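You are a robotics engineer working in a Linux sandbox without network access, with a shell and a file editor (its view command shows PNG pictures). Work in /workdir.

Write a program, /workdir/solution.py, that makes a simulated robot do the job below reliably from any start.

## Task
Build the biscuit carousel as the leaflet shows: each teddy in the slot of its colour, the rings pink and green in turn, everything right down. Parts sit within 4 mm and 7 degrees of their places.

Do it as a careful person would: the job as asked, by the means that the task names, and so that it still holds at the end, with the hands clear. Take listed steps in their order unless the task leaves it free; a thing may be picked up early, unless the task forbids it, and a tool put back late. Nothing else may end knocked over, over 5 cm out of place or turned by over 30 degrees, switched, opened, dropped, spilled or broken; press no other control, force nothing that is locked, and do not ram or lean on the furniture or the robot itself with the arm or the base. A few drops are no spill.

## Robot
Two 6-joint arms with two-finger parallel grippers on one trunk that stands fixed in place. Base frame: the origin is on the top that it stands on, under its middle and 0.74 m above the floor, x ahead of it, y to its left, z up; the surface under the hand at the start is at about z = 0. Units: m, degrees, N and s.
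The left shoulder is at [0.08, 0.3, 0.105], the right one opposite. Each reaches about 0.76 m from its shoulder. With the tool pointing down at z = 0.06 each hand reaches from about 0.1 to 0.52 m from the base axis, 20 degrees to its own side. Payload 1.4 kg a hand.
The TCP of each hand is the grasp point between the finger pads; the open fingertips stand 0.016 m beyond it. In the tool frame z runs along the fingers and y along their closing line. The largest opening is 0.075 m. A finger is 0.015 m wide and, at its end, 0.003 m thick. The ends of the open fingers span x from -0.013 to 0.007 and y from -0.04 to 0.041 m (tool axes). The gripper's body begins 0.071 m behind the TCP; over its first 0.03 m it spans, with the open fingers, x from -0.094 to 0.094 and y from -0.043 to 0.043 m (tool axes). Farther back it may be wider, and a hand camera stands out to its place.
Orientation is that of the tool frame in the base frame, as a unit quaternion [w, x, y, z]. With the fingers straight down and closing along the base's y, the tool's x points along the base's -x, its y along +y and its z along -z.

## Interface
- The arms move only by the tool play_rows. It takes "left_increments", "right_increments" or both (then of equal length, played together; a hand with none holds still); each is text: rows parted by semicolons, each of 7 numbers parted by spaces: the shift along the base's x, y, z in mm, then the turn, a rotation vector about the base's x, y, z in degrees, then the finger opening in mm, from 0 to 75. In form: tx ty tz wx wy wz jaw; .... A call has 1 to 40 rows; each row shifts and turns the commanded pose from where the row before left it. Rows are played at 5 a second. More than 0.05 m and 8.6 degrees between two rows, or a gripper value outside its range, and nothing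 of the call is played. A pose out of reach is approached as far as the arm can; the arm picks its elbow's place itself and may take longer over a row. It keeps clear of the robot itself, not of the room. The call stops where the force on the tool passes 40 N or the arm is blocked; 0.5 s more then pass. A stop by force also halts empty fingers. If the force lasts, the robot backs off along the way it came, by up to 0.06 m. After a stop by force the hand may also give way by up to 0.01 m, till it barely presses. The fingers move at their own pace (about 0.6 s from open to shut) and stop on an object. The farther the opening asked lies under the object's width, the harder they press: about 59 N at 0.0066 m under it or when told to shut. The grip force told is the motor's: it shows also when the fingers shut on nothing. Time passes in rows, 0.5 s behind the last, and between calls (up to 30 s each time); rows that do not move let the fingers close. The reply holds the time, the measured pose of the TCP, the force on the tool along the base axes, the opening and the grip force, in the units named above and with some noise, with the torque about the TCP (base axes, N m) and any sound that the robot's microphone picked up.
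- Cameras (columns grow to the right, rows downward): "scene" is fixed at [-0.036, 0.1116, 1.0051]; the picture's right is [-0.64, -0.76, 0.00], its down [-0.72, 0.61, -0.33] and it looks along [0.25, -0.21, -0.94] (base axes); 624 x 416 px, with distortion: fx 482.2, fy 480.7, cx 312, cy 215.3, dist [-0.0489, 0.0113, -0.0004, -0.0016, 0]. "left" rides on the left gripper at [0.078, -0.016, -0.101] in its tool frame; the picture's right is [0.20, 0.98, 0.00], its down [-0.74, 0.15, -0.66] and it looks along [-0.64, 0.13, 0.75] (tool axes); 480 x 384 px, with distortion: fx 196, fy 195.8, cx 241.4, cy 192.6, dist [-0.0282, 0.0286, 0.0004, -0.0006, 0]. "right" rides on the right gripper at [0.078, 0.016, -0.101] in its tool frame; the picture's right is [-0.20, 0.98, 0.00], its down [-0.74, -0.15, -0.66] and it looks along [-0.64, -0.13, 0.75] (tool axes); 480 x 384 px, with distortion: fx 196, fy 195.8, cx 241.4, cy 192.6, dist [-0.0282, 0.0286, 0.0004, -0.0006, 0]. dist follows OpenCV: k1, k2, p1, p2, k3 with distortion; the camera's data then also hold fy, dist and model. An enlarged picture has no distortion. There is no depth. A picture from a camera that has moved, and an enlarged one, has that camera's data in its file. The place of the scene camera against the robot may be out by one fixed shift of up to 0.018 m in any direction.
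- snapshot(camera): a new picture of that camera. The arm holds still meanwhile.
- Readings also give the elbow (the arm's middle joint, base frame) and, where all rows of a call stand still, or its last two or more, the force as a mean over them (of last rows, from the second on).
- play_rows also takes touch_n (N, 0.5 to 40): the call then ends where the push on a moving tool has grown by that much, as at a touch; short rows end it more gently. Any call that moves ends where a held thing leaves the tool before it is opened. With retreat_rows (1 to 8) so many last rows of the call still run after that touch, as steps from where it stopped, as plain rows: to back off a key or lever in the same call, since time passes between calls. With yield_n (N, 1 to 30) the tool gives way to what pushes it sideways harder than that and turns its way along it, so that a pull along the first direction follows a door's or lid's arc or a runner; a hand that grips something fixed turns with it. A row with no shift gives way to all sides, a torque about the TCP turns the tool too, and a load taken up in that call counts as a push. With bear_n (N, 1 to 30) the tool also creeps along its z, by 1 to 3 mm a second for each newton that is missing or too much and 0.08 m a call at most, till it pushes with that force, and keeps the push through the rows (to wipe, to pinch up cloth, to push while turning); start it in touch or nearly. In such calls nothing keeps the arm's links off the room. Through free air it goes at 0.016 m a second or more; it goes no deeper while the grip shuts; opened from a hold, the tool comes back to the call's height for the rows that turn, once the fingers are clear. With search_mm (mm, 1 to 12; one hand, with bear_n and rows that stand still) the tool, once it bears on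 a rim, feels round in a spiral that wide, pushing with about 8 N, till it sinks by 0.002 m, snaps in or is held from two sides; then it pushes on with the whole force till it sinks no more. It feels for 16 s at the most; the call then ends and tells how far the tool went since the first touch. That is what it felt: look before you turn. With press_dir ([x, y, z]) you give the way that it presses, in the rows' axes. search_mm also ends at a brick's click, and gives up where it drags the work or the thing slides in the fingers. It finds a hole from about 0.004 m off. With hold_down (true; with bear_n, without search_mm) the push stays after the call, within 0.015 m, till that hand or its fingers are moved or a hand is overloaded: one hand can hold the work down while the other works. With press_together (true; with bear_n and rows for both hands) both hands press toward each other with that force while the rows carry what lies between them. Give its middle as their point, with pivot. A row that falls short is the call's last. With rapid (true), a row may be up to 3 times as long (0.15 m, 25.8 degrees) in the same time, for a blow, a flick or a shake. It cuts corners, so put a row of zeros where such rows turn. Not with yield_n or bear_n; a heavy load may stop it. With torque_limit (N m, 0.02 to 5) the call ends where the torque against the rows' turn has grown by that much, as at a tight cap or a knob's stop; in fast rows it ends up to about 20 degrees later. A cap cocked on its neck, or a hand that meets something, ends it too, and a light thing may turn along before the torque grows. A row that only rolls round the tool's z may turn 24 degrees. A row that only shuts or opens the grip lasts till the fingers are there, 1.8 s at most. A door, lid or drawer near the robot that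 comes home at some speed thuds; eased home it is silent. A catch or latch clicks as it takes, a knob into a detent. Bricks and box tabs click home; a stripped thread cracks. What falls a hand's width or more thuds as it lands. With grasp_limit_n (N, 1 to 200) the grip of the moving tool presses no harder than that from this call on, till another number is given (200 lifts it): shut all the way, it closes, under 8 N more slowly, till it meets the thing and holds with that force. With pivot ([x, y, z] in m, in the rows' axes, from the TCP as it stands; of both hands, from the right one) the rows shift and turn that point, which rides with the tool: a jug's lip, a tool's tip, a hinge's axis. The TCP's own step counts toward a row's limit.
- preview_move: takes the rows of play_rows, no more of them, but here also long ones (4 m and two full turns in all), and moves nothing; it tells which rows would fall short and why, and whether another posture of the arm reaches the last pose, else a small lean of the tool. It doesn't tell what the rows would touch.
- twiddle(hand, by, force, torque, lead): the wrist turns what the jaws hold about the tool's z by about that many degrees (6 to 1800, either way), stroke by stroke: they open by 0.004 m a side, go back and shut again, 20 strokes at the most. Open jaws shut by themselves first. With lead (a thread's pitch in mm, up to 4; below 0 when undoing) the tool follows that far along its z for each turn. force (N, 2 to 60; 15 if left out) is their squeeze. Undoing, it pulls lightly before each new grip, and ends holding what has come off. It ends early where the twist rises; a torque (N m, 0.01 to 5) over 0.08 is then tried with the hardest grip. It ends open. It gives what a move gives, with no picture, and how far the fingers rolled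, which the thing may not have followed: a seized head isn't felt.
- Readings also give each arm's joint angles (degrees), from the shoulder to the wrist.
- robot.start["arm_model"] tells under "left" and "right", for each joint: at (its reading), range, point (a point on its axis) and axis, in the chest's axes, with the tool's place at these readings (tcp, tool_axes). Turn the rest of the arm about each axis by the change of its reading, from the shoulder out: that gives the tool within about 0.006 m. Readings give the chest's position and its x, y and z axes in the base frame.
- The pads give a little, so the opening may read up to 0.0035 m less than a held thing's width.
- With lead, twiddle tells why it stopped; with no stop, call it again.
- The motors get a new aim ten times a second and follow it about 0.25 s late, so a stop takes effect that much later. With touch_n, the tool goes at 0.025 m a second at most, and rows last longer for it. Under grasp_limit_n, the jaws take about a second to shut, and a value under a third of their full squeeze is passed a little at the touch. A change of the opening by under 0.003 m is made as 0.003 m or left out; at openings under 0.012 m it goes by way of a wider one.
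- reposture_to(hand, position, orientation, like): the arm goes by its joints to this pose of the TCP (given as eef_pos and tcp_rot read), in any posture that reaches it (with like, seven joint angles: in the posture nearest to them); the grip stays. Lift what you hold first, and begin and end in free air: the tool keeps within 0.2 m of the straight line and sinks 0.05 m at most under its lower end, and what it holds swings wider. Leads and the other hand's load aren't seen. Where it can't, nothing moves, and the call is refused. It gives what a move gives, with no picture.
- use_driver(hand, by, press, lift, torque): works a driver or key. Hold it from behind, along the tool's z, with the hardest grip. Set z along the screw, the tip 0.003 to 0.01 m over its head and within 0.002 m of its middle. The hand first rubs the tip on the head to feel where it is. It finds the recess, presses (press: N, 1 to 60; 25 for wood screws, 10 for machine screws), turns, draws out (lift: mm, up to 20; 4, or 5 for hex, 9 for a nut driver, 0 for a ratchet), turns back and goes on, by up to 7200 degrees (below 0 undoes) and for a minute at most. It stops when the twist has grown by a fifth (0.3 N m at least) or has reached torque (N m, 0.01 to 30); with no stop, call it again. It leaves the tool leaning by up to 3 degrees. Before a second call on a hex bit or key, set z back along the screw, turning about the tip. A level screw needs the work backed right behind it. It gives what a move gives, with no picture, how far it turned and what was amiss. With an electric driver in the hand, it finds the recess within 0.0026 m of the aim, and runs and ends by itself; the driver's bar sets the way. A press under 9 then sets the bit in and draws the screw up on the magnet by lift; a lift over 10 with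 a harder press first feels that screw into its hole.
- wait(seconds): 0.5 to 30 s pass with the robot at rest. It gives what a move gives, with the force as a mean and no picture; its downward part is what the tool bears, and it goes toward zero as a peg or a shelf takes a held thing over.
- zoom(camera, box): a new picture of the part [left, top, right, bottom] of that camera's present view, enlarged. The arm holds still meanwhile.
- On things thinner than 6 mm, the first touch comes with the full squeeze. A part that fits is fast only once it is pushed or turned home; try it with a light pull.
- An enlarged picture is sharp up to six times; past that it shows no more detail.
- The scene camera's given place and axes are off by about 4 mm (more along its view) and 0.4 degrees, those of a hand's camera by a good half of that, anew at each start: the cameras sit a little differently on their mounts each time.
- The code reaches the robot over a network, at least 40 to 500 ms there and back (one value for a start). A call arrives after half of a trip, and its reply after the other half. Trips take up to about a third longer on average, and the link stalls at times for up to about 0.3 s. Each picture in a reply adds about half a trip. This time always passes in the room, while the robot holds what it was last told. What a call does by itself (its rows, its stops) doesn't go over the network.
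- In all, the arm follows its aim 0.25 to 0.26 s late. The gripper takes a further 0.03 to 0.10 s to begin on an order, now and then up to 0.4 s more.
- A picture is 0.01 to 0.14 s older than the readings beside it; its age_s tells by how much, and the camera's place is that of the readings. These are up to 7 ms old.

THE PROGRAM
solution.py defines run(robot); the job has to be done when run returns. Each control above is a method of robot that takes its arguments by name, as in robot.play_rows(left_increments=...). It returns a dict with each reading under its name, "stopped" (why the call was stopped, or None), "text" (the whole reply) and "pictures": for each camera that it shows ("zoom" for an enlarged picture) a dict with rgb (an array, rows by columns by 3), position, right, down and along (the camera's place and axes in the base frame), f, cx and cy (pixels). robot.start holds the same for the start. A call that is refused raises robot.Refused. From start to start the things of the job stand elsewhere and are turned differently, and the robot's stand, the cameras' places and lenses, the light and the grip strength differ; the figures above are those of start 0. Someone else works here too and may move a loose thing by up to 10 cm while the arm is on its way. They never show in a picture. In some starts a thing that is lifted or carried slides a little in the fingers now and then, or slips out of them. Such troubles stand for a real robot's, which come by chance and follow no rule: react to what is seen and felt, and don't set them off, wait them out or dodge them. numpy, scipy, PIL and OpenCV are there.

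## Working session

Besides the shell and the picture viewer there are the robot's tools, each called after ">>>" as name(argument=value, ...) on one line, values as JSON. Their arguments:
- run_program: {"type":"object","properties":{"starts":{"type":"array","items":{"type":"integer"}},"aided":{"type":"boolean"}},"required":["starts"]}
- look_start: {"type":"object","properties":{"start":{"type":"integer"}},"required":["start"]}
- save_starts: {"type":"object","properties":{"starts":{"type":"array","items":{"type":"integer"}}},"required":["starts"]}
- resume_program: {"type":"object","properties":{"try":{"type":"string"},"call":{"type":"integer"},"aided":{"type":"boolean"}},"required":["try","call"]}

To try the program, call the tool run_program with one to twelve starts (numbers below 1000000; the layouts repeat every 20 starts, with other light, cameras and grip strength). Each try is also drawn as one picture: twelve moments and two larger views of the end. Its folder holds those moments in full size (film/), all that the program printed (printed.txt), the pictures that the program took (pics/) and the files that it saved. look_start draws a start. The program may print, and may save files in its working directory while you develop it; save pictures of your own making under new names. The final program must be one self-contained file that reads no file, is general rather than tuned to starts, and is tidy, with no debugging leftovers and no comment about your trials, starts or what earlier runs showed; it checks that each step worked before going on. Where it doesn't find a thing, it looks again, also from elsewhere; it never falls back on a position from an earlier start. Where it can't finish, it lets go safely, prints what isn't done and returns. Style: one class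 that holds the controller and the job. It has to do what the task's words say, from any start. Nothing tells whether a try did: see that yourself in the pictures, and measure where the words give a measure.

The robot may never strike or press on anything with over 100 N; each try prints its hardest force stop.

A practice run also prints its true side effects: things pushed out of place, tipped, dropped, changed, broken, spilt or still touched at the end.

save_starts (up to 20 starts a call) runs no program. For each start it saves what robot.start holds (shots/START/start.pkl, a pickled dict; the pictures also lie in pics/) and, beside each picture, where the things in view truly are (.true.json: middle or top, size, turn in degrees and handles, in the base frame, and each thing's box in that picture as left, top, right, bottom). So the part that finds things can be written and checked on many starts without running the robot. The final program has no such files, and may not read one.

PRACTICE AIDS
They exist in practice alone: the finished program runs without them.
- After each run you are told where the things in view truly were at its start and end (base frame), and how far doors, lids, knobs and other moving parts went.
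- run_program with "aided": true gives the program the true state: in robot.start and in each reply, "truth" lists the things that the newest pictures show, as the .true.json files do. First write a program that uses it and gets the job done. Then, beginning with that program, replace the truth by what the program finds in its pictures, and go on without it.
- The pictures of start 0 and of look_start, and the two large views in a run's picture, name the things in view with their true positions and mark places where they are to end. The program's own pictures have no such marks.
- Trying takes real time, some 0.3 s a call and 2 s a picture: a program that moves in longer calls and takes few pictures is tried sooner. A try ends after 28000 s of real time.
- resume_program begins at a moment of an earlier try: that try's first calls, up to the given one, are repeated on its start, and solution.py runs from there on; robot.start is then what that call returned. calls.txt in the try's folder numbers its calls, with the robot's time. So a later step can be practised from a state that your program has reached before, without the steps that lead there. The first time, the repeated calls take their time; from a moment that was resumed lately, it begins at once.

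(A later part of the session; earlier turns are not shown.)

```bash
cd /workdir && awk '/PLAN purple teddy/,/PLAN .*pole/' runs/014_start4/printed.txt | grep -E "glide|sight" | head -24 | cut -c1-190; awk '/PLAN .*pole/,0' runs/014_start4/printed.txt | grep -E "sight" | head -5 | cut -c1-190
```

```text
[208 t460]  sight v44 shares 0.63/292 0.89/215 part [-1.6  0.1  0.6  0.2 -0.9 -1.3] base [ 0.8 -0.  -1.2  0.3 -0.1  0.3] TRUE [420. -52.  66.] yaw -90.0 tilt 1
[209 t462]   glide [ 1.6 -1.8 -1. ] miss [-1.1 -0.3 -1.7] F [-0.8, 0.5, -0.6]
[211 t462]  sight v46 shares 0.64/294 0.88/222 part [ 0.7 -0.6 -0.2  0.1 -0.1  0.3] base [ 0.8 -0.3 -1.5  0.3 -0.   0.2] TRUE [421. -54.  64.] yaw -90.0 tilt 1
[212 t465]   glide [ 0.5  0.5 -1.4] miss [-0.7 -1.1 -0.6] F [-1.5, -0.6, 0.8]
[213 t466]   glide [0.4 0.9 0.6] miss [-0.4 -0.2 -2. ] F [0.7, 0.7, -0.3]
[214 t467]   glide [0.1 0.2 2. ] miss [-0.7 -0.3  1.1] F [-1.9, 0.3, -1.1]
[215 t469]   glide [  0.5   0.2 -13.1] miss [0.4 0.1 1. ] F [1.4, -0.7, 0.2]
[216 t470]   glide [-0.6 -0.2 -7. ] miss [0.4 0.6 3.3] F [2.9, 1.2, 2.8]
[220 t474]  sight v48 shares 0.77/375 0.89/253 part [-0.   0.3 -0.5  0.1 -1.4 -1.3] base [-0.2  0.9 -0.9  0.3 -0.   0.4] TRUE [422. -54.  47.] yaw -90.0 tilt 1
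[234 t508]  sight v52 shares 0.66/249 0.84/171 part [ 0.6 -0.3 -1.4  0.1 -1.4 -1. ] base [-3.  -0.8 -2.2 -0.5  0.2 -0.3] TRUE [ 365. -111.   77.] yaw -179.0 tilt 0
[235 t510]   glide [ -2.3  -2.1 -10.7] miss [-1.1  2.8 -6.4] F [3.2, -3.1, 0.6]
[237 t510]  sight v54 shares 0.78/169 0.86/193 part [1.2 2.3 0.8 0.  0.3 0.3] base [-2.5 -0.4 -1.1 -0.3  0.2 -0.3] TRUE [ 362. -110.   59.] yaw 180.0 tilt 2
[238 t513]   glide [-1.3 -2.3  5.5] miss [-0.4  2.  -3.5] F [-0.4, 0.5, -0.7]
[239 t514]   glide [-0.1 -1.2  3.5] miss [-0.7  1.6 -3.9] F [0.5, -0.2, -0.4]
[240 t516]   glide [ 0.3 -1.1  3.9] miss [ 2.6 -3.4  3.9] F [-0.3, 1.7, -1.0]
[241 t517]   glide [-1.9  2.8 -3.9] miss [-1.8  1.   2.3] F [1.0, -2.7, 0.9]
[242 t519]   glide [  1.6  -0.9 -14.3] miss [ 1.1 -0.7  4.9] F [1.1, -2.2, 2.2]
[243 t521]   glide [ -0.9   0.4 -10.8] miss [ 0.9 -1.  10.6] F [2.2, -2.4, 4.3]
[246 t522]  sight v56 shares 0.65/271 0.84/170 part [-1.9 -2.4 -1.2  0.1  0.5 -0.5] base [-2.9 -0.6 -1.9 -0.3  0.3 -0.3] TRUE [ 360. -112.   76.] yaw 180.0 tilt 2
[247 t525]   glide [  3.2  -0.1 -10. ] miss [-1.   1.3 -3.2] F [2.3, -2.2, 1.3]
[249 t525]  sight v58 shares 0.71/189 0.87/186 part [ 0.4  1.7 -0.2  0.2 -0.  -0.4] base [-2.5 -0.7 -1.2 -0.5  0.1 -0.2] TRUE [ 363. -111.   62.] yaw 180.0 tilt 2
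[250 t527]   glide [-1.  -0.9  1. ] miss [ 1.5  0.8 -2.3] F [1.1, -0.8, -0.8]
[251 t528]   glide [-1.6 -0.4  2.2] miss [-0.1 -0.6 -2.5] F [2.1, -2.7, 0.5]
[252 t530]   glide [-0.1  0.7  2.5] miss [-1.9 -1.1 -3.6] F [-1.1, 1.4, -1.4]
[319 t656]  sight v80 shares 0.63/259 0.81/75 part [-0.1 -1.5 -1.2 -0.7  0.8  0.7] base [-0.1 -0.7 -2.3 -0.2  0.1 -0.2] TRUE [403. -94.  91.] yaw -138.0 tilt 1
[322 t658]  sight v82 shares 0.64/239 0.86/74 part [ 0.2 -0.  -1.4 -0.1 -0.2  0.5] base [-0.4 -0.7 -1.5 -0.1  0.3  0. ] TRUE [406. -95.  84.] yaw -139.0 tilt 1
[328 t666]  sight v84 shares 0.62/257 0.82/61 part [ 0.1 -0.3 -0.7 -0.1 -0.1  0.2] base [-1.2  0.7 -1.5  0.3  0.4 -0.2] TRUE [405. -94.  92.] yaw -139.0 tilt 1
[331 t668]  sight v86 shares 0.62/247 0.84/70 part [ 0.1  0.5  0.4  0.3 -0.1  0.2] base [-0.4 -0.7 -2.4 -0.1 -0.  -0.2] TRUE [409. -96.  86.] yaw -139.0 tilt 1
[340 t680]  sight v88 shares 0.63/260 0.84/63 part [ 0.3  0.2 -0.4 -0.1  0.1  0.2] base [-1.2 -0.3 -2.2  0.1  0.3 -0.1] TRUE [406. -94.  92.] yaw -139.0 tilt 1
```

```bash
cd /workdir && ls && wc -l src/*.py && cat build.sh
```

```text
__pycache__
an1.py
an2.py
an3.py
an4.py
an5.py
an6.py
build.sh
cal_006_start12.pkl
cal_006_start4.pkl
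carousel.py
dv.py
harness.py
kin.py
lay.py
lib.py
meas.py
mont.py
o1.txt
o2.txt
pics
runs
shots
shp.py
sim.py
solution.py
src
start0
t1.py
t10.py
t11.py
t12.py
t2.py
t3.py
t4.py
t5.py
t6.py
t7.py
t8.py
t9.py
v
vis.py
   91 src/a_geometry.py
  267 src/b_shapes.py
  237 src/c_vision.py
  141 src/d_arm.py
  612 src/e_job.py
 1348 total
#!/bin/sh
cd /workdir && cat src/[a-z]_*.py > carousel.py
```

```bash
cd /workdir && cat src/a_geometry.py src/b_shapes.py
```

```text
"""Builds the biscuit carousel with a two-armed robot.

Every part is known as a painted mesh and is located by fitting its edges to the hand cameras'
pictures. The arms are calibrated on the carousel's base. One hand carries a part while the other
watches from the side. Lengths are in millimetres, and poses are 4 x 4 matrices in the base frame.
"""
from collections import Counter, defaultdict
from dataclasses import dataclass, field
from functools import lru_cache
from itertools import product

import cv2
import numpy as np
from numpy.lib.stride_tricks import sliding_window_view
from scipy.optimize import least_squares
from scipy.sparse.csgraph import dijkstra
from scipy.spatial import ConvexHull
from scipy.spatial.transform import Rotation

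# ---------------------------------------------------------------- poses

X, Y, Z = np.eye(3)


def pose(position=(0, 0, 0), rotation=np.eye(3)):
    result = np.eye(4)
    result[:3, :3], result[:3, 3] = rotation, position
    return result


def shift(x=0, y=0, z=0):
    return pose((x, y, z))


def spin(vector):
    return cv2.Rodrigues(np.array(vector, float))[0]


def turn(axis, degrees):
    return pose(rotation=spin(axis * np.radians(degrees)))


def inverse(frame):
    return pose(-frame[:3, 3] @ frame[:3, :3], frame[:3, :3].T)


def apply(frame, points):
    return np.asarray(points) @ frame[:3, :3].T + frame[:3, 3]


def from_twist(twist):
    return pose(twist[:3], spin(twist[3:]))


def to_twist(frame):
    return np.r_[frame[:3, 3], Rotation.from_matrix(frame[:3, :3]).as_rotvec()]


def spread(x, y, z, about_x, about_y, about_z):
    """Standard deviations of a pose, given in millimetres and degrees."""
    return np.r_[x, y, z, np.radians([about_x, about_y, about_z])]


def length(vectors):
    return np.linalg.norm(vectors, axis=-1)


def unit(vectors):
    return vectors / np.maximum(length(vectors), 1e-9)[..., None]


def angle(a, b):
    return np.degrees(np.arccos(np.clip(unit(a) @ unit(b), -1, 1)))


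def heading(vector):
    return np.degrees(np.arctan2(vector[1], vector[0]))


def aligned(frame, like, period):
    """A frame turned about its z, by whole periods if it has one, to come nearest to another."""
    between = frame[:3, :3].T @ like[:3, :3]
    yaw = heading((between[0, 0] + between[1, 1], between[1, 0] - between[0, 1]))
    return frame @ turn(Z, period * round(yaw / period) if period else yaw)


def pointing(azimuth, tilt):
    """Tool orientation with the fingers tilted from straight down toward an azimuth."""
    return turn(Z, azimuth) @ turn(Y, 180 - tilt)


# ---------------------------------------------------------------- painted meshes

PAINTS = ('plain', 'pink', 'green', 'purple', 'yellow', 'white', 'red', 'pale', 'biscuit')
SLOT_COLOURS = ('purple', 'yellow', 'pink', 'green')
DECK, DOWEL_TOP, SLOT_RADIUS, HOLE_RADIUS = 28, 131, 58, 60
RING_HEIGHT, POLE_LENGTH, ROOF_PLATE, ROOF_HEIGHT = 16, 118, 8, 50
TAB, STICK, POLE_DEPTH, STICK_DEPTH = 14, 28, 22, 16
UPRIGHT = turn(X, 90)


class Shape:
    """Painted triangles for the cameras, and blocks (centre, half sizes, corner radius) for the planner."""

    def __init__(self, pieces, blocks=()):
        self.triangles = np.concatenate([triangles for triangles, _ in pieces])
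        self.paints = np.concatenate([paints for _, paints in pieces])
        self.blocks = np.array(blocks, float).reshape(-1, 7)
        corners = self.triangles.reshape(-1, 3)
        self.centre = (corners.min(0) + corners.max(0)) / 2
        self.radius = length(corners - self.centre).max()
        first, second, third = self.triangles.transpose(1, 0, 2)
        self.normals = np.cross(second - first, third - first)
        ids = np.unique(corners.round(3) + 0.0, axis=0, return_inverse=True)[1].reshape(-1, 3).tolist()
        owner = {(face[k], face[k - 2]): i for i, face in enumerate(ids) for k in range(3)}
        self.neighbours = np.array([[owner.get((face[k - 2], face[k]), -1) for k in range(3)] for face in ids])

    def surface(self, spacing):
        """Points all over the surface, about a spacing apart."""
        points = []
        for corners in self.triangles:
            cuts = int(length(corners - np.roll(corners, 1, 0)).max() / spacing * 1.5) + 1
            shares = np.array([(i, j, cuts - i - j) for i in range(cuts + 1) for j in range(cuts + 1 - i)])
            points.append(shares @ corners / cuts)
        points = np.concatenate([self.triangles.reshape(-1, 3), *points])
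        return points[np.unique(points // spacing, axis=0, return_index=True)[1]]

    def borders(self, eye):
        """Start, end and paint of the edges at which a paint ends, as seen from the eye."""
        facing = np.einsum('ij,ij->i', self.normals, eye - self.triangles[:, 0]) > 0
        shown = np.append(np.where(facing, self.paints, 0), 0)
        face, k = np.nonzero((shown[:-1, None] > 0) & (shown[self.neighbours] != shown[:-1, None]))
        return self.triangles[face, k], self.triangles[face, k - 2], self.paints[face]


def skin(loops, paint):
    """Surface through counter-clockwise loops; paint is a name or a function of angle and height."""
    ahead = np.roll(loops, -1, axis=1)
    triangles = np.concatenate([np.stack([loops[:-1], ahead[:-1], ahead[1:]], 2),
                                np.stack([loops[:-1], ahead[1:], loops[1:]], 2)]).reshape(-1, 3, 3)
    sides = triangles[:, 1:] - triangles[:, :1]
    triangles = triangles[length(np.cross(sides[:, 0], sides[:, 1])) > 1e-6]
    names = [paint if isinstance(paint, str) else paint(heading(middle), middle[2]) for middle in triangles.mean(1)]
    return triangles, np.array([PAINTS.index(name) for name in names])


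def circle(sides):
    angles = np.arange(sides) * 2 * np.pi / sides
    return np.c_[np.cos(angles), np.sin(angles)]


def loft(outline, profile, paint):
    """An outline scaled and raised by each (scale, height) of the profile."""
    return skin(np.array([np.c_[outline * scale, np.full(len(outline), z)] for scale, z in profile]), paint)


def mirrored(half):
    half = np.array(half, float)
    return np.r_[half, half[-2:0:-1] * (-1, 1)]


def moved(frame, *pieces):
    return [(apply(frame, triangles), paints) for triangles, paints in pieces]


def hull(points):
    points = np.array(points, float)
    solid = ConvexHull(points)
    triangles = points[solid.simplices]
    normals = np.cross(triangles[:, 1] - triangles[:, 0], triangles[:, 2] - triangles[:, 0])
    inward = np.einsum('ij,ij->i', normals, solid.equations[:, :3]) < 0
    triangles[inward] = triangles[inward, ::-1]
    return triangles, np.zeros(len(triangles), int)


def box(*spans):
    return hull(list(product(*spans)))


def drum(radius, low, high):
    return 0, 0, (low + high) / 2, radius, radius, (high - low) / 2, radius


def slab(half_x, half_y, low, high):
    return 0, 0, (low + high) / 2, half_x, half_y, (high - low) / 2, 0


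def stripes(count, phase=0):
    return lambda azimuth, _: ('pink', 'white')[int((azimuth - phase) % 360 * count / 360) % 2]


def iced(outline, colour, core, face):
    """A biscuit lying flat, iced on both faces."""
    icing = loft(outline, [(1, core), (0.99, face - 0.7), (0.95, face), (0, face)], colour)
    return [loft(outline, [(0, -core), (1.03, -core), (1.03, core), (0, core)], 'plain'),
            icing, *moved(turn(Y, 180), icing)]


HEART = mirrored([(0, -17), (3.6, -13.4), (8.4, -8.4), (12.6, -3.6), (15.1, 0.6), (15.8, 4), (15.1, 7.6),
                  (12.6, 11), (8.1, 12.6), (4.2, 11.5), (1.5, 9), (0, 6.7)])
TEDDY = mirrored([(0, 15.1), (4.7, 15.4), (9.2, 16), (13.2, 14.9), (16.7, 15.3), (20.5, 17.3), (23.2, 20.5),
                  (24.3, 24.5), (24, 27.3), (22.2, 29.7), (19.2, 30.7), (16.5, 33), (13.7, 37.5), (13.1, 39.4),
                  (14.7, 42.5), (16.4, 47), (17, 51.5), (16.6, 55), (16.8, 56.3), (18, 58.7), (17.9, 61),
                  (16.5, 62.8), (14.2, 63.5), (12.2, 63.1), (10.7, 61.7), (9.5, 59.9), (5.2, 60.7), (0, 60.9)])


def base_shape(_):
    pieces = [loft(circle(32), [(100, 0), (100, 5), (84, 5), (84, DECK - 2.4), (0, DECK - 2.4)], 'plain'),
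              loft(circle(64), [(83, DECK - 2.4), (83, DECK - 1.6), (81.4, DECK), (0, DECK)], 'white'),
              loft(circle(12), [(4, DECK), (4, DOWEL_TOP - 4), (2, DOWEL_TOP), (0, DOWEL_TOP)], 'biscuit')]
    corners = np.repeat([(1, 1), (-1, 1), (-1, -1), (1, -1)], 4, 0) * (4.6, 13.6)
    arcs = circle(12)[[(3 * side + k) % 12 for side in range(4) for k in range(4)]]
    frame = np.array([np.c_[corners + radius * arcs + (SLOT_RADIUS, 0), np.zeros(16)] for radius in (4.95, 2.85)])
    for k, colour in enumerate(SLOT_COLOURS):
        dot = moved(shift(74), loft(circle(16), [(5.2, 0), (0, 0)], colour))
        pieces += moved(turn(Z, 90 * k) @ shift(z=DECK + 0.1), skin(frame, colour), *dot)
    return Shape(pieces, [drum(100, 0, 12), drum(84, 0, DECK), drum(4, DECK, DOWEL_TOP)])


def ring_shape(colour):
    layers = [loft(circle(32), [(20.2, low), (radius, low + 0.8), (radius, high - 0.8), (20.2, high)], paint)
              for low, high, radius, paint in ((0, 4.5, 21, colour), (4.5, 11.5, 21.7, 'plain'), (11.5, 16, 21, colour))]
    faces = [loft(circle(32), [(5.5, 0), (20.2, 0)], colour),
             loft(circle(32), [(20.2, 16), (5.5, 16), (5.5, 11.5)], colour),
             loft(circle(32), [(5.5, 11.5), (5.5, 0)], 'plain')]
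    return Shape(layers + faces, [drum(21.5, 0, RING_HEIGHT)])


def teddy_shape(colour):
    face = (moved(shift(y=-9.3), loft(HEART * (0.456, 0.443), [(1, 5.4), (0, 5.4)], 'white'))
            + moved(shift(y=8.6), loft(circle(16), [(5.6, 5.4), (0, 5.4)], 'white')))
    body = iced(TEDDY - (0, 36), colour, 3, 5) + face + moved(turn(Y, 180), *face)
    return Shape(moved(shift(z=36) @ UPRIGHT, *body) + [box((-12, 12), (-3, 3), (0, 16))],
                 [slab(12, 3, 0, TAB), slab(25, 5, TAB, 32), slab(18.5, 5, 32, 64)])


def pole_shape(_):
    pitch = 38 / 12
    ends = [2.5, POLE_LENGTH - 2.5]
    heights = np.r_[ends[0], POLE_LENGTH / 2 + pitch * np.arange(-17, 18), ends[1]]
    profile = [(0, 0), (2, 0)] + [(4.55, z) for z in heights] + [(2, POLE_LENGTH), (0, POLE_LENGTH)]

    def helix(azimuth, z):
        return ('red', 'white')[int((azimuth - (z - POLE_LENGTH / 2) * 30 / pitch) % 180 // 90)]

    return Shape([loft(circle(12), profile, helix)], [drum(4.5, 0, POLE_LENGTH)])


def meringue_shape(_):
    profile = [(0, 0), (10.6, 0), (11.8, 3), (12, 6), (11, 10), (8.2, 15), (4.5, 20.5), (0.5, 26.3), (0, 26.3)]
    return Shape([loft(circle(24), profile, 'pale')], [drum(12, 0, 13), drum(8, 13, 26)])


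def roof_shape(_):
    scallops = circle(96) * (75.8 + 4.1 * abs(np.cos(np.arange(96) * np.pi / 6)))[:, None]
    pieces = [loft(scallops, [(0, 0), (1, 0), (1, ROOF_PLATE), (0, ROOF_PLATE)], 'biscuit'),
              loft(circle(48), [(45.2, ROOF_PLATE), (45.2, ROOF_PLATE + 1.2), (21.1, 12)], stripes(16)),
              loft(circle(24), [(21.1, 12), (21.1, 33.2), (9, ROOF_HEIGHT), (4, ROOF_HEIGHT)], stripes(8))]
    bead = loft(circle(8), [(2, 0), (2.25, 1.1), (1.6, 2.5), (0, 3.1)], 'pink')
    for k in range(16):
        if k % 4 != 2:
            pieces += moved(turn(Z, 22.5 * k) @ shift(73, 0, ROOF_PLATE), bead)
    return Shape(pieces, [drum(80, 0, ROOF_PLATE), drum(45, 0, 11), drum(21, 0, 38), drum(14, 0, ROOF_HEIGHT)])


def heart_shape(_):
    stick = loft(circle(8), [(0, 0), (2, 0), (2, STICK + 2)], 'white')
    return Shape(moved(shift(z=STICK + 17) @ UPRIGHT, *iced(HEART, 'pink', 2.5, 4)) + [stick],
                 [drum(2, 0, STICK), slab(9, 4, STICK, STICK + 9), slab(16, 4, STICK + 9, STICK + 30)])


@dataclass(frozen=True)
class Grip:
    width: float  # between the fingers
    height: float  # above the part's foot
    bearings: tuple = tuple(range(0, 360, 15))  # toward which the fingers may lean
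    penalty: float = 0
    floor: float = 0  # height above the foot that the fingertips stay over


@dataclass(frozen=True)
class Kind:
    make_shape: object
    rest_height: float  # of its foot, where it is laid out
    lean: float  # degrees that it may stand off the vertical there
    symmetry: int  # degrees after which it looks the same, 0 if round
    period: int  # degrees after which it fits its seat again, 0 if it always does
    grips: tuple = ()
    likeness: float = 0.58  # that a picture must have with it


KINDS = {
    'base': Kind(base_shape, 0, 0.2, 360, 360),
    'roof': Kind(roof_shape, 4, 1, 90, 90, (Grip(42, 24, floor=12),)),
    'teddy': Kind(teddy_shape, 10, 2, 180, 180, (Grip(10, 40, (0, 180)), Grip(35, 54, (90, 270), 6))),
    'ring': Kind(ring_shape, 4, 12, 0, 0, (Grip(43, 9.5),)),
    'pole': Kind(pole_shape, 8, 3, 180, 0, (Grip(9, 92), Grip(9, 76))),
    'heart': Kind(heart_shape, 10, 3, 180, 180, (Grip(8, STICK + 15, (0, 180)), Grip(32, STICK + 20, (90, 270), 6))),
    'meringue': Kind(meringue_shape, 4, 1, 0, 0, (Grip(24, 9),), likeness=0.67),
}


@lru_cache(None)
def shape_of(kind, colour):
    return KINDS[kind].make_shape(colour)


@dataclass(eq=False)
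class Thing:
    kind: str
    colour: str
    pose: np.ndarray
    shape: Shape = None

    def __post_init__(self):
        self.shape = self.shape or shape_of(self.kind, self.colour)

    def __str__(self):
        return f'{self.colour} {self.kind}'

    @property
    def centre(self):
        return apply(self.pose, self.shape.centre)

    @property
    def foot(self):
        return self.pose[:3, 3]

    @property
    def on_top(self):
        """Its pose, raised where an error of measurement puts it into the table."""
        return shift(z=max(0, -apply(self.pose, self.shape.triangles)[..., 2].min())) @ self.pose


def fixture(frame, block):
    """A plain block that stands in the way."""
    centre, half = np.array(block[:3]), np.array(block[3:6])
    return Thing('fixture', 'plain', frame, Shape([box(*zip(centre - half, centre + half))], [block]))


class Obstacles:
    def __init__(self, things):
        frames = np.array([thing.pose @ pose(block[:3]) for thing in things for block in thing.shape.blocks])
        blocks = np.concatenate([thing.shape.blocks for thing in things])
        self.axes, self.centres = frames[:, :3, :3].astype(np.float32), frames[:, None, :3, 3].astype(np.float32)
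        self.halves, self.corners = blocks[:, None, 3:6].astype(np.float32), blocks[:, 6:].astype(np.float32)

    def distances(self, points):
        """From each point to the nearest block; below zero inside one."""
        beyond = abs((points.astype(np.float32) - self.centres) @ self.axes) - self.halves
        across = outside(beyond[..., 0] + self.corners, beyond[..., 1] + self.corners) - self.corners
        return outside(across, beyond[..., 2]).min(0)


def outside(a, b):
    return np.sqrt(np.maximum(a, 0) ** 2 + np.maximum(b, 0) ** 2) + np.minimum(np.maximum(a, b), 0)
```

```bash
cd /workdir && cat src/c_vision.py src/d_arm.py
```

```text
# ---------------------------------------------------------------- vision

def ramp(values, low, high):
    return np.clip((values - low) / (high - low), 0, 1)


class Camera:
    """A pinhole camera at a pose, and the robot's own bodies that may stand in its sight."""

    def __init__(self, frame, focal, middle, size, robot=()):
        self.pose, self.focal, self.middle, self.size = frame, focal, np.array(middle), np.array(size)
        self.robot = list(robot)

    def project(self, points):
        local = apply(inverse(self.pose), points)
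        return local[..., :2] / np.maximum(local[..., 2:], 1) * self.focal + self.middle

    def shows(self, pixels, margin=3):
        return ((pixels > margin) & (pixels < self.size - 1 - margin)).all(-1)

    def scale(self, point):
        """Pixels per millimetre at a point."""
        return self.focal / max(apply(inverse(self.pose), point)[2], 1)

    def first_hits(self, pixels, things):
        """The index of the nearest thing at each pixel (or -1), and its paint there."""
        rays = np.c_[(pixels - self.middle) / self.focal, np.ones(len(pixels))]
        nearest = np.full(len(rays), np.inf)
        owners, paints = np.full(len(rays), -1), np.zeros(len(rays), int)
        for index, thing in enumerate(things):
            frame = inverse(self.pose) @ thing.pose
            near = np.nonzero(length(np.cross(unit(rays), apply(frame, thing.shape.centre))) < thing.shape.radius)[0]
            if not len(near):
                continue
            corners = apply(frame, thing.shape.triangles)
            volumes = np.einsum('ij,ij->i', thing.shape.normals @ frame[:3, :3].T, corners[:, 0])
            faces = np.nonzero((volumes < 0) & (corners[..., 2].max(1) > 1))[0]
            flat = corners[faces, :, :2] / np.maximum(corners[faces, :, 2:], 0.01)
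            low, high, u, v = flat.min(1), flat.max(1), rays[near, :1], rays[near, 1:2]
            ray, face = np.nonzero((u >= low[:, 0]) & (u <= high[:, 0]) & (v >= low[:, 1]) & (v <= high[:, 1]))
            ray, face = near[ray], faces[face]
            weights = np.einsum('ij,ikj->ik', rays[ray], np.cross(corners[face], np.roll(corners[face], -1, 1)))
            inside = (weights <= 0).all(1)
            ray, face = ray[inside], face[inside]
            depths = volumes[face] / weights[inside].sum(1)
            np.minimum.at(nearest, ray, depths)
            won = depths == nearest[ray]
            owners[ray[won]], paints[ray[won]] = index, thing.shape.paints[face[won]]
        return owners, paints

    def edges(self, thing, others=(), count=260):
        """Visible points of a thing where a paint ends: their places on it, outward image normals and paints."""
        starts, ends, paints = thing.shape.borders(apply(inverse(thing.pose), self.pose[:3, 3]))
        runs = self.project(apply(thing.pose, ends)) - self.project(apply(thing.pose, starts))
        travelled = np.r_[0, np.cumsum(np.minimum(length(runs), self.size[0]))]
        spacing = max(travelled[-1] / count, 2.5)
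        marks = np.arange(spacing / 2, travelled[-1], spacing)
        edge = np.searchsorted(travelled, marks) - 1
        share = (marks - travelled[edge]) / np.diff(travelled)[edge]
        points = starts[edge] + share[:, None] * (ends - starts)[edge]
        normals, paints = unit(runs[edge, ::-1] * (-1, 1)), paints[edge]
        pixels = self.project(apply(thing.pose, points))
        scene = [thing] + [other for other in others if other is not thing]
        owners, shown = self.first_hits(np.r_[pixels - 0.8 * normals, pixels + 0.8 * normals], scene)
        inner, outer = shown.reshape(2, -1)
        keep = self.shows(pixels) & (owners[:len(pixels)] == 0) & (inner == paints) & (outer != paints)
        return points[keep], normals[keep], paints[keep]


class View(Camera):
    """An undistorted picture with its camera's pose, and how much each pixel looks like each paint."""

    def __init__(self, picture, frame, robot=()):
        super().__init__(frame, picture['f'], (picture['cx'], picture['cy']), picture['rgb'].shape[1::-1], robot)
        self.colours = cv2.GaussianBlur(picture['rgb'].astype(np.float32), (0, 0), 0.7)
        red, green, blue = np.log(self.colours + 6).transpose(2, 0, 1)
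        warm, cool = red - green - 0.04, blue - green + 0.04
        lit = ramp(self.colours.max(2), 40, 65)
        tint = cv2.GaussianBlur(cool + 0.4 * warm - 0.03 * (green - 5), (0, 0), 1.1)
        layers = {
            'plain': 0 * lit,
            'pink': np.minimum(ramp(warm + 1.3 * cool, 0.1, 0.5), ramp(warm - cool, 0, 0.12)),
            'green': ramp(-warm, 0.04, 0.3),
            'purple': np.minimum(ramp(cool, 0.06, 0.3), ramp(cool - warm, -0.05, 0.08)),
            'yellow': np.minimum(ramp(-cool, 0.15, 0.6), ramp(-cool - 2.6 * warm, -0.05, 0.25)),
            'white': 1 - ramp(np.hypot(warm, cool), 0.15, 0.45),
            'red': np.minimum(ramp(warm + cool, 0.2, 0.9), ramp(warm - cool, 0.1, 0.3)),
            'pale': 6 * ramp(tint, -0.3, 0.15) * (1 - ramp(np.maximum(abs(warm), cool), 0.15, 0.3)),
            'biscuit': np.minimum(ramp(-cool, 0.15, 0.55), ramp(warm, 0.03, 0.2)),
        }
        self.layers = [layers[name] * lit for name in PAINTS]
        self.soft_layers = [cv2.GaussianBlur(layer, (0, 0), 1.3) for layer in self.layers]

    def match(self, pixels, normals, paints, reach):
        """How far along each normal the picture's edge lies, and whether there is one."""
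        taps = np.arange(-3, 3.1, 0.5)
        kernel = -taps * np.exp(-taps ** 2 / 2)
        kernel /= kernel[kernel > 0].sum()
        steps = np.arange(-2 * round(reach) - 6, 2 * round(reach) + 7) / 2
        probes = pixels[:, None] + steps[:, None] * normals[:, None]
        drop = sliding_window_view(read_layers(self.layers, paints, probes), len(taps), 1) @ kernel
        change = length(sliding_window_view(sample(self.colours, probes), len(taps), 1) @ kernel)
        steps, rows = steps[6:-6], np.arange(len(pixels))
        best = np.argmax(np.minimum(drop, 0.7 + 0.1 * drop) * (1 - 0.4 * (steps / reach) ** 2), 1)
        peak = np.argmax(change * np.maximum(drop, 0) * (abs(steps - steps[best, None]) <= 2), 1)
        peak = np.clip(peak, 1, len(steps) - 2)
        before, at, after = (change[rows, peak + k] for k in (-1, 0, 1))
        vertex = np.clip((before - after) / np.minimum(2 * (before - 2 * at + after), -1e-6), -1, 1)
        return steps[peak] + vertex / 2, drop[rows, best] > 0.15

    def contrasts(self, thing, offsets, others=None):
        """For each shift of a thing, how well its paints end where its edges would be."""
        points, normals, paints = self.edges(thing, () if others is None else [*others, *self.robot], 70)
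        if len(points) < 15:
            return np.zeros(len(offsets))
        pixels, across = self.project(apply(thing.pose, points)[:, None] + offsets), 2 * normals[:, None]
        steps = (read_layers(self.soft_layers, paints, pixels - across)
                 - read_layers(self.soft_layers, paints, pixels + across))
        return np.clip(steps / (0.22 if thing.colour == 'pale' else 0.6), -0.5, 1).mean(0)

    def search(self, thing, rest, centre, radius, count, known=()):
        """The likeliest poses of a thing that lies like `rest` on a free spot within a radius of a centre."""
        pitch = np.clip(2.5 / self.scale(centre), 1.5, 4)
        steps = np.arange(-radius, radius, pitch)
        cells = np.stack(np.meshgrid(centre[0] + steps, centre[1] + steps, [0.0]), -1).reshape(-1, 3)
        cells = cells[self.shows(self.project(cells + apply(rest, thing.shape.centre)))]
        if not len(cells):
            return []
        paint = PAINTS.index(thing.colour)
        core = thing.shape.triangles[thing.shape.paints == paint].mean(1)
        core = apply(rest, core[np.linspace(0, len(core) - 1, 13).astype(int)] * (0.6, 0.6, 1))
        cells = cells[sample(self.soft_layers[paint], self.project(core[:, None] + cells)).mean(0) > 0.3]
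        cells = cells[self.first_hits(self.project(cells + apply(rest, thing.shape.centre)), known)[0] < 0]
        period = KINDS[thing.kind].symmetry if rest[2, 2] > 0.99 else 360
        large = thing.shape.radius > 70
        hopes = []
        for tile in np.unique(cells // 50, axis=0):
            group = cells[(cells // 50 == tile).all(1)]
            for yaw in range(0, max(period, 1), 360 if thing.kind == 'base' else 12 if large else 30):
                thing.pose = pose(group.mean(0)) @ turn(Z, yaw) @ rest
                scores = self.contrasts(thing, group - group.mean(0))
                hopes += [(scores[k], yaw, group[k]) for k in np.argsort(-scores)[:40] if scores[k] > 0.13]
        hopes.sort(key=lambda hope: -hope[0])
        around = np.stack(np.meshgrid(*[np.arange(-2, 3) * pitch] * 2, [0.0]), -1).reshape(-1, 3)
        poses = []
        while hopes and len(poses) < count:
            _, _, cell = hopes[0]
            hopes = [hope for hope in hopes if length(hope[2] - cell) > 12]
            tries = []
            for yaw in range(0, max(period, 1), 6 if large else 15):
                thing.pose = pose(cell) @ turn(Z, yaw) @ rest
                scores = self.contrasts(thing, around)
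                tries.append((scores.max(), pose(around[scores.argmax()]) @ thing.pose))
            poses.append(max(tries, key=lambda item: item[0])[1])
        return poses


def sample(image, pixels):
    pieces = [cv2.remap(image, piece, None, cv2.INTER_LINEAR, borderMode=cv2.BORDER_REPLICATE)
              for piece in np.array_split(pixels.astype(np.float32), pixels.shape[1] // 30000 + 1, 1)]
    return np.concatenate(pieces, 1)


def read_layers(layers, paints, pixels):
    """Each row of pixels read in the layer of its own paint."""
    values = np.zeros(pixels.shape[:2], np.float32)
    for paint in np.unique(paints):
        values[paints == paint] = sample(layers[paint], pixels[paints == paint])
    return values


@dataclass
class Freedom:
    """A thing or view that a fit may move: about the axes of a frame, by so many standard deviations."""
    mover: object
    frame: np.ndarray
    spread: np.ndarray


@dataclass
class Fit:
    agreed: dict = field(default_factory=dict)
    expected: dict = field(default_factory=dict)
    information: np.ndarray = None

    def share(self, thing):
        return self.agreed[thing] / max(self.expected[thing], 20)


def fit(views, things, freedoms, others=(), reaches=(5, 2.5, 1.2, 0.8)):
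    """Moves the free things and views until the things' edges lie on those in the pictures."""
    origins = [free.mover.pose for free in freedoms]
    prior = np.concatenate([free.spread for free in freedoms]) ** -2.0
    state, result = np.zeros(len(prior)), Fit()
    for reach in reaches:
        groups = []
        for view, thing in product(views, things):
            points, normals, paints = view.edges(thing, [*things, *others, *view.robot])
            scale = view.scale(thing.centre)
            if len(points):
                pixels = view.project(apply(thing.pose, points))
                offsets, found = view.match(pixels, normals, paints, np.clip(reach * scale, 2, 30))
                groups.append((view, thing, points, normals, np.sum(pixels * normals, 1) + offsets, found, scale))
        for narrowing in (1, 0.7, 0.5, 0.35):
            system, pull = np.diag(prior), -prior * state
            result.agreed, result.expected = dict.fromkeys(things, 0), dict.fromkeys(things, 0)
            for view, thing, points, normals, targets, found, scale in groups:
                world = apply(thing.pose, points)
                errors = targets - np.sum(view.project(world) * normals, 1)
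                slopes = edge_slopes(view, thing, world, normals, freedoms)
                noise = np.hypot(0.4, 0.2 * scale)
                weights = found / (1 + (errors / max(reach * scale * narrowing, 1.5 * noise)) ** 2) ** 2
                weights *= min(1, 40 / len(points)) / noise ** 2
                system += slopes.T @ (slopes * weights[:, None])
                pull += slopes.T @ (weights * errors)
                result.agreed[thing] += int(np.sum(found & (abs(errors) < 2.5 * noise)))
                result.expected[thing] += len(points)
            state = state + np.linalg.solve(system, pull)
            for free, origin, twist in zip(freedoms, origins, state.reshape(-1, 6)):
                free.mover.pose = free.frame @ from_twist(twist) @ inverse(free.frame) @ origin
            result.information = system
    return result


def edge_slopes(view, thing, points, normals, freedoms):
    """Pixels that each edge point moves along its normal per unit of each freedom."""
    local = apply(inverse(view.pose), points)
    depth = local[:, 2:]
    push = np.c_[normals, -np.sum(normals * local[:, :2] / depth, 1)] * view.focal / depth @ view.pose[:3, :3].T
    columns = []
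    for free in freedoms:
        sign = (free.mover is thing) - (free.mover is view)
        along = sign * push @ free.frame[:3, :3]
        columns += [along, np.cross(apply(inverse(free.frame), points), along)]
    return np.hstack(columns)


# ---------------------------------------------------------------- arms

LINKS = (shift(), shift(20, 0, 105), shift(0, 0, 264), shift(-60, 0, 245), shift(0, 0, 74), shift())
AXES = np.array([Z, Y, Y, Y, X, Z])
FLANGE = shift(44, 0, 166.3)
LOWEST, HIGHEST = np.radians([(-140, -80, 24, -86, -80, -116), (140, 110, 160, 86, 80, 116)])
DEAD_BAND = np.radians([0.22, 0.48, 0.48, 0.44, 0.42, 0.34])
BACKLASH = np.radians(0.17)
USUAL_SAG = np.radians([2, 1, 2, 1.5]) / 1000
ERROR_SPREAD = np.r_[np.radians([1.5] * 6), np.radians([1] * 4) / 1000, spread(2, 2, 2, 0.25, 0.25, 0.25)]
WIDEST = 75
PAD = shift(z=9)
FINGER = ((16, -5, 6, 3), (0, -15, 7, 6), (-20, -33, 8, 13), (-35, -49, 9, 20), (-48, -93, 10, 24), (-71, -93, 10, 27))


@lru_cache(None)
def gripper_shape(opening):
    """The gripper in the tool frame; a finger is given by height, back, front and thickness."""
    pieces = [hull([(x, side * (opening / 2 + y), z) for z, back, front, thick in FINGER[k:k + 2]
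                    for x in (back, front) for y in (0, thick)]) for side in (1, -1) for k in range(len(FINGER) - 1)]
    pieces += [box((-97, 8), (-43, 43), (-92, -62)), box((-95, -14), (-30, 30), (-166, -92))]
    return Shape(pieces, [(-15, 0, -10, 25, opening / 2 + 16, 26, 0), (-43, 0, -64, 54, opening / 2 + 27, 28, 0),
                          (-54, 0, -129, 41, 30, 37, 10), (45, 0, -103, 48, 30, 15, 10)])


@lru_cache(None)
def gripper_points(opening):
    points = gripper_shape(opening).surface(7)
    coarse = np.unique(points // 14, axis=0, return_index=True)[1]
    return np.r_[points[points[:, 2] > -40], points[coarse][points[coarse, 2] <= -40]]


@lru_cache(None)
def limb_shape(extent):
    return Shape([loft(circle(8), [(0, -30), (36, -30), (36, extent + 30), (0, extent + 30)], 'plain')],
                 [drum(38, -35, extent + 35)])


def picture_pose(picture):
    left, _, right = np.linalg.svd(np.c_[picture['right'], picture['down'], picture['along']])
    return pose(np.array(picture['position']) * 1000, left @ right)


class Arm:
    """One arm's geometry, its last readings, and the errors that lie between those and the truth."""

    def __init__(self, name, start):
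        self.name, self.foot = name, np.array([60, 300 if name == 'left' else -300, 0])
        self.errors = np.zeros(len(ERROR_SPREAD))
        self.reading, self.joints, self.slack = None, None, 0
        self.width, self.opening = WIDEST, WIDEST
        self.load, self.load_pose = None, None
        self.update(start)
        self.command = self.reading
        self.lens = start['pictures'][name]
        self.mount = inverse(self.reading) @ picture_pose(self.lens)

    def update(self, reply):
        w, x, y, z = reply[self.name + '_tcp_rot']
        self.width = reply[self.name + '_gripper_width'] * 1000
        self.read(pose(np.array(reply[self.name + '_eef_pos']) * 1000, Rotation.from_quat([x, y, z, w]).as_matrix()))

    def read(self, reading):
        joints = self.solve(reading)
        if self.joints is not None:
            self.slack = np.clip(self.slack - joints[0] + self.joints[0], -BACKLASH, BACKLASH)
        self.reading, self.joints = reading, joints
        if self.load:
            self.load.pose = self.tool @ self.load_pose

    def frames(self, joints):
        frame, result = pose(self.foot), []
        for link, axis, joint in zip(LINKS, AXES, joints):
            frame = frame @ link @ pose(rotation=spin(axis * joint))
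            result.append(frame)
        return np.array(result + [frame @ FLANGE])

    def tool_at(self, joints):
        return self.frames(joints)[-1]

    def solve(self, tool):
        """The joints for a tool pose; out of reach, the elbow comes out straight."""
        wrist = apply(tool, -FLANGE[:3, 3]) - self.foot
        swing = np.arctan2(wrist[1], wrist[0])
        axes = spin(-swing * Z) @ tool[:3, :3]
        pitch = np.arctan2(axes[0, 2], axes[2, 2]) % (2 * np.pi)
        out, up = np.hypot(*wrist[:2]) - 20 - 74 * np.sin(pitch), wrist[2] - 105 - 74 * np.cos(pitch)
        upper, fore = 264, np.hypot(60, 245)
        bend = np.arccos(np.clip((out ** 2 + up ** 2 - upper ** 2 - fore ** 2) / (2 * upper * fore), -1, 1))
        shoulder = np.arctan2(out, up) - np.arctan2(fore * np.sin(bend), upper + fore * np.cos(bend))
        elbow = bend + np.arctan2(60, 245)
        return np.array([swing, shoulder, elbow, pitch - shoulder - elbow,
                         -np.arcsin(np.clip(axes[1, 2], -1, 1)), np.arctan2(axes[1, 0], axes[1, 1])])

    def deviation(self, joints, errors):
        """True joint angles less their readings: offsets, and sag under the hand's weight."""
        frames = self.frames(joints)
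        levers = np.cross(apply(frames[-1], (-44, 0, -110)) - frames[:6, :3, 3], -Z)
        torques = np.einsum('ij,ijk,ik->i', levers, frames[:6, :3, :3], AXES)
        return errors[:6] + np.r_[0, USUAL_SAG + errors[6:10], 0] * torques

    def true_tool(self, joints, slack=0, errors=None):
        errors = self.errors if errors is None else errors
        return self.tool_at(joints + self.deviation(joints, errors) + np.eye(6)[0] * slack)

    def joints_for(self, tool):
        """The readings at which the tool truly has this pose."""
        true = self.solve(tool)
        return true - self.deviation(true - self.deviation(true, self.errors), self.errors)

    @property
    def tool(self):
        return self.true_tool(self.joints, self.slack)

    def camera_at(self, tool, robot=()):
        return Camera(tool @ self.mount @ from_twist(self.errors[10:]), self.lens['f'],
                      (self.lens['cx'], self.lens['cy']), self.lens['rgb'].shape[1::-1], robot)

    def bodies(self, tool, opening):
        """The gripper and the limbs as things, for a tool pose."""
        frames = self.frames(self.solve(tool))
        limbs = ((frames[1], 264), (frames[2] @ turn(Y, -13.8), 252), (frames[3], 74))
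        return [Thing('gripper', 'plain', tool, gripper_shape(round(opening))),
                *(Thing('limb', 'plain', frame, limb_shape(extent)) for frame, extent in limbs)]

    def clearance(self, tool, opening, obstacles, load=None):
        """The least distance from the hand, the forearm and the load's points (tool frame) to an obstacle."""
        frames = self.frames(self.solve(tool))
        limbs = np.r_[np.linspace(frames[2, :3, 3], frames[3, :3, 3], 7), frames[4:5, :3, 3]]
        camera = apply(tool, np.linspace(self.mount[:3, 3], (0, 0, -112), 5))
        points = gripper_points(round(opening))
        points = apply(tool, points if load is None else np.r_[points, load])
        radii = np.r_[np.full(len(limbs), 40), 18, np.full(4, 10), np.zeros(len(points))]
        return (obstacles.distances(np.r_[limbs, camera, points]) - radii).min()


def room_to_turn(joints):
    """Degrees from the nearest joint limit."""
    return np.degrees(min((joints - LOWEST).min(), (HIGHEST - joints).min()))
```

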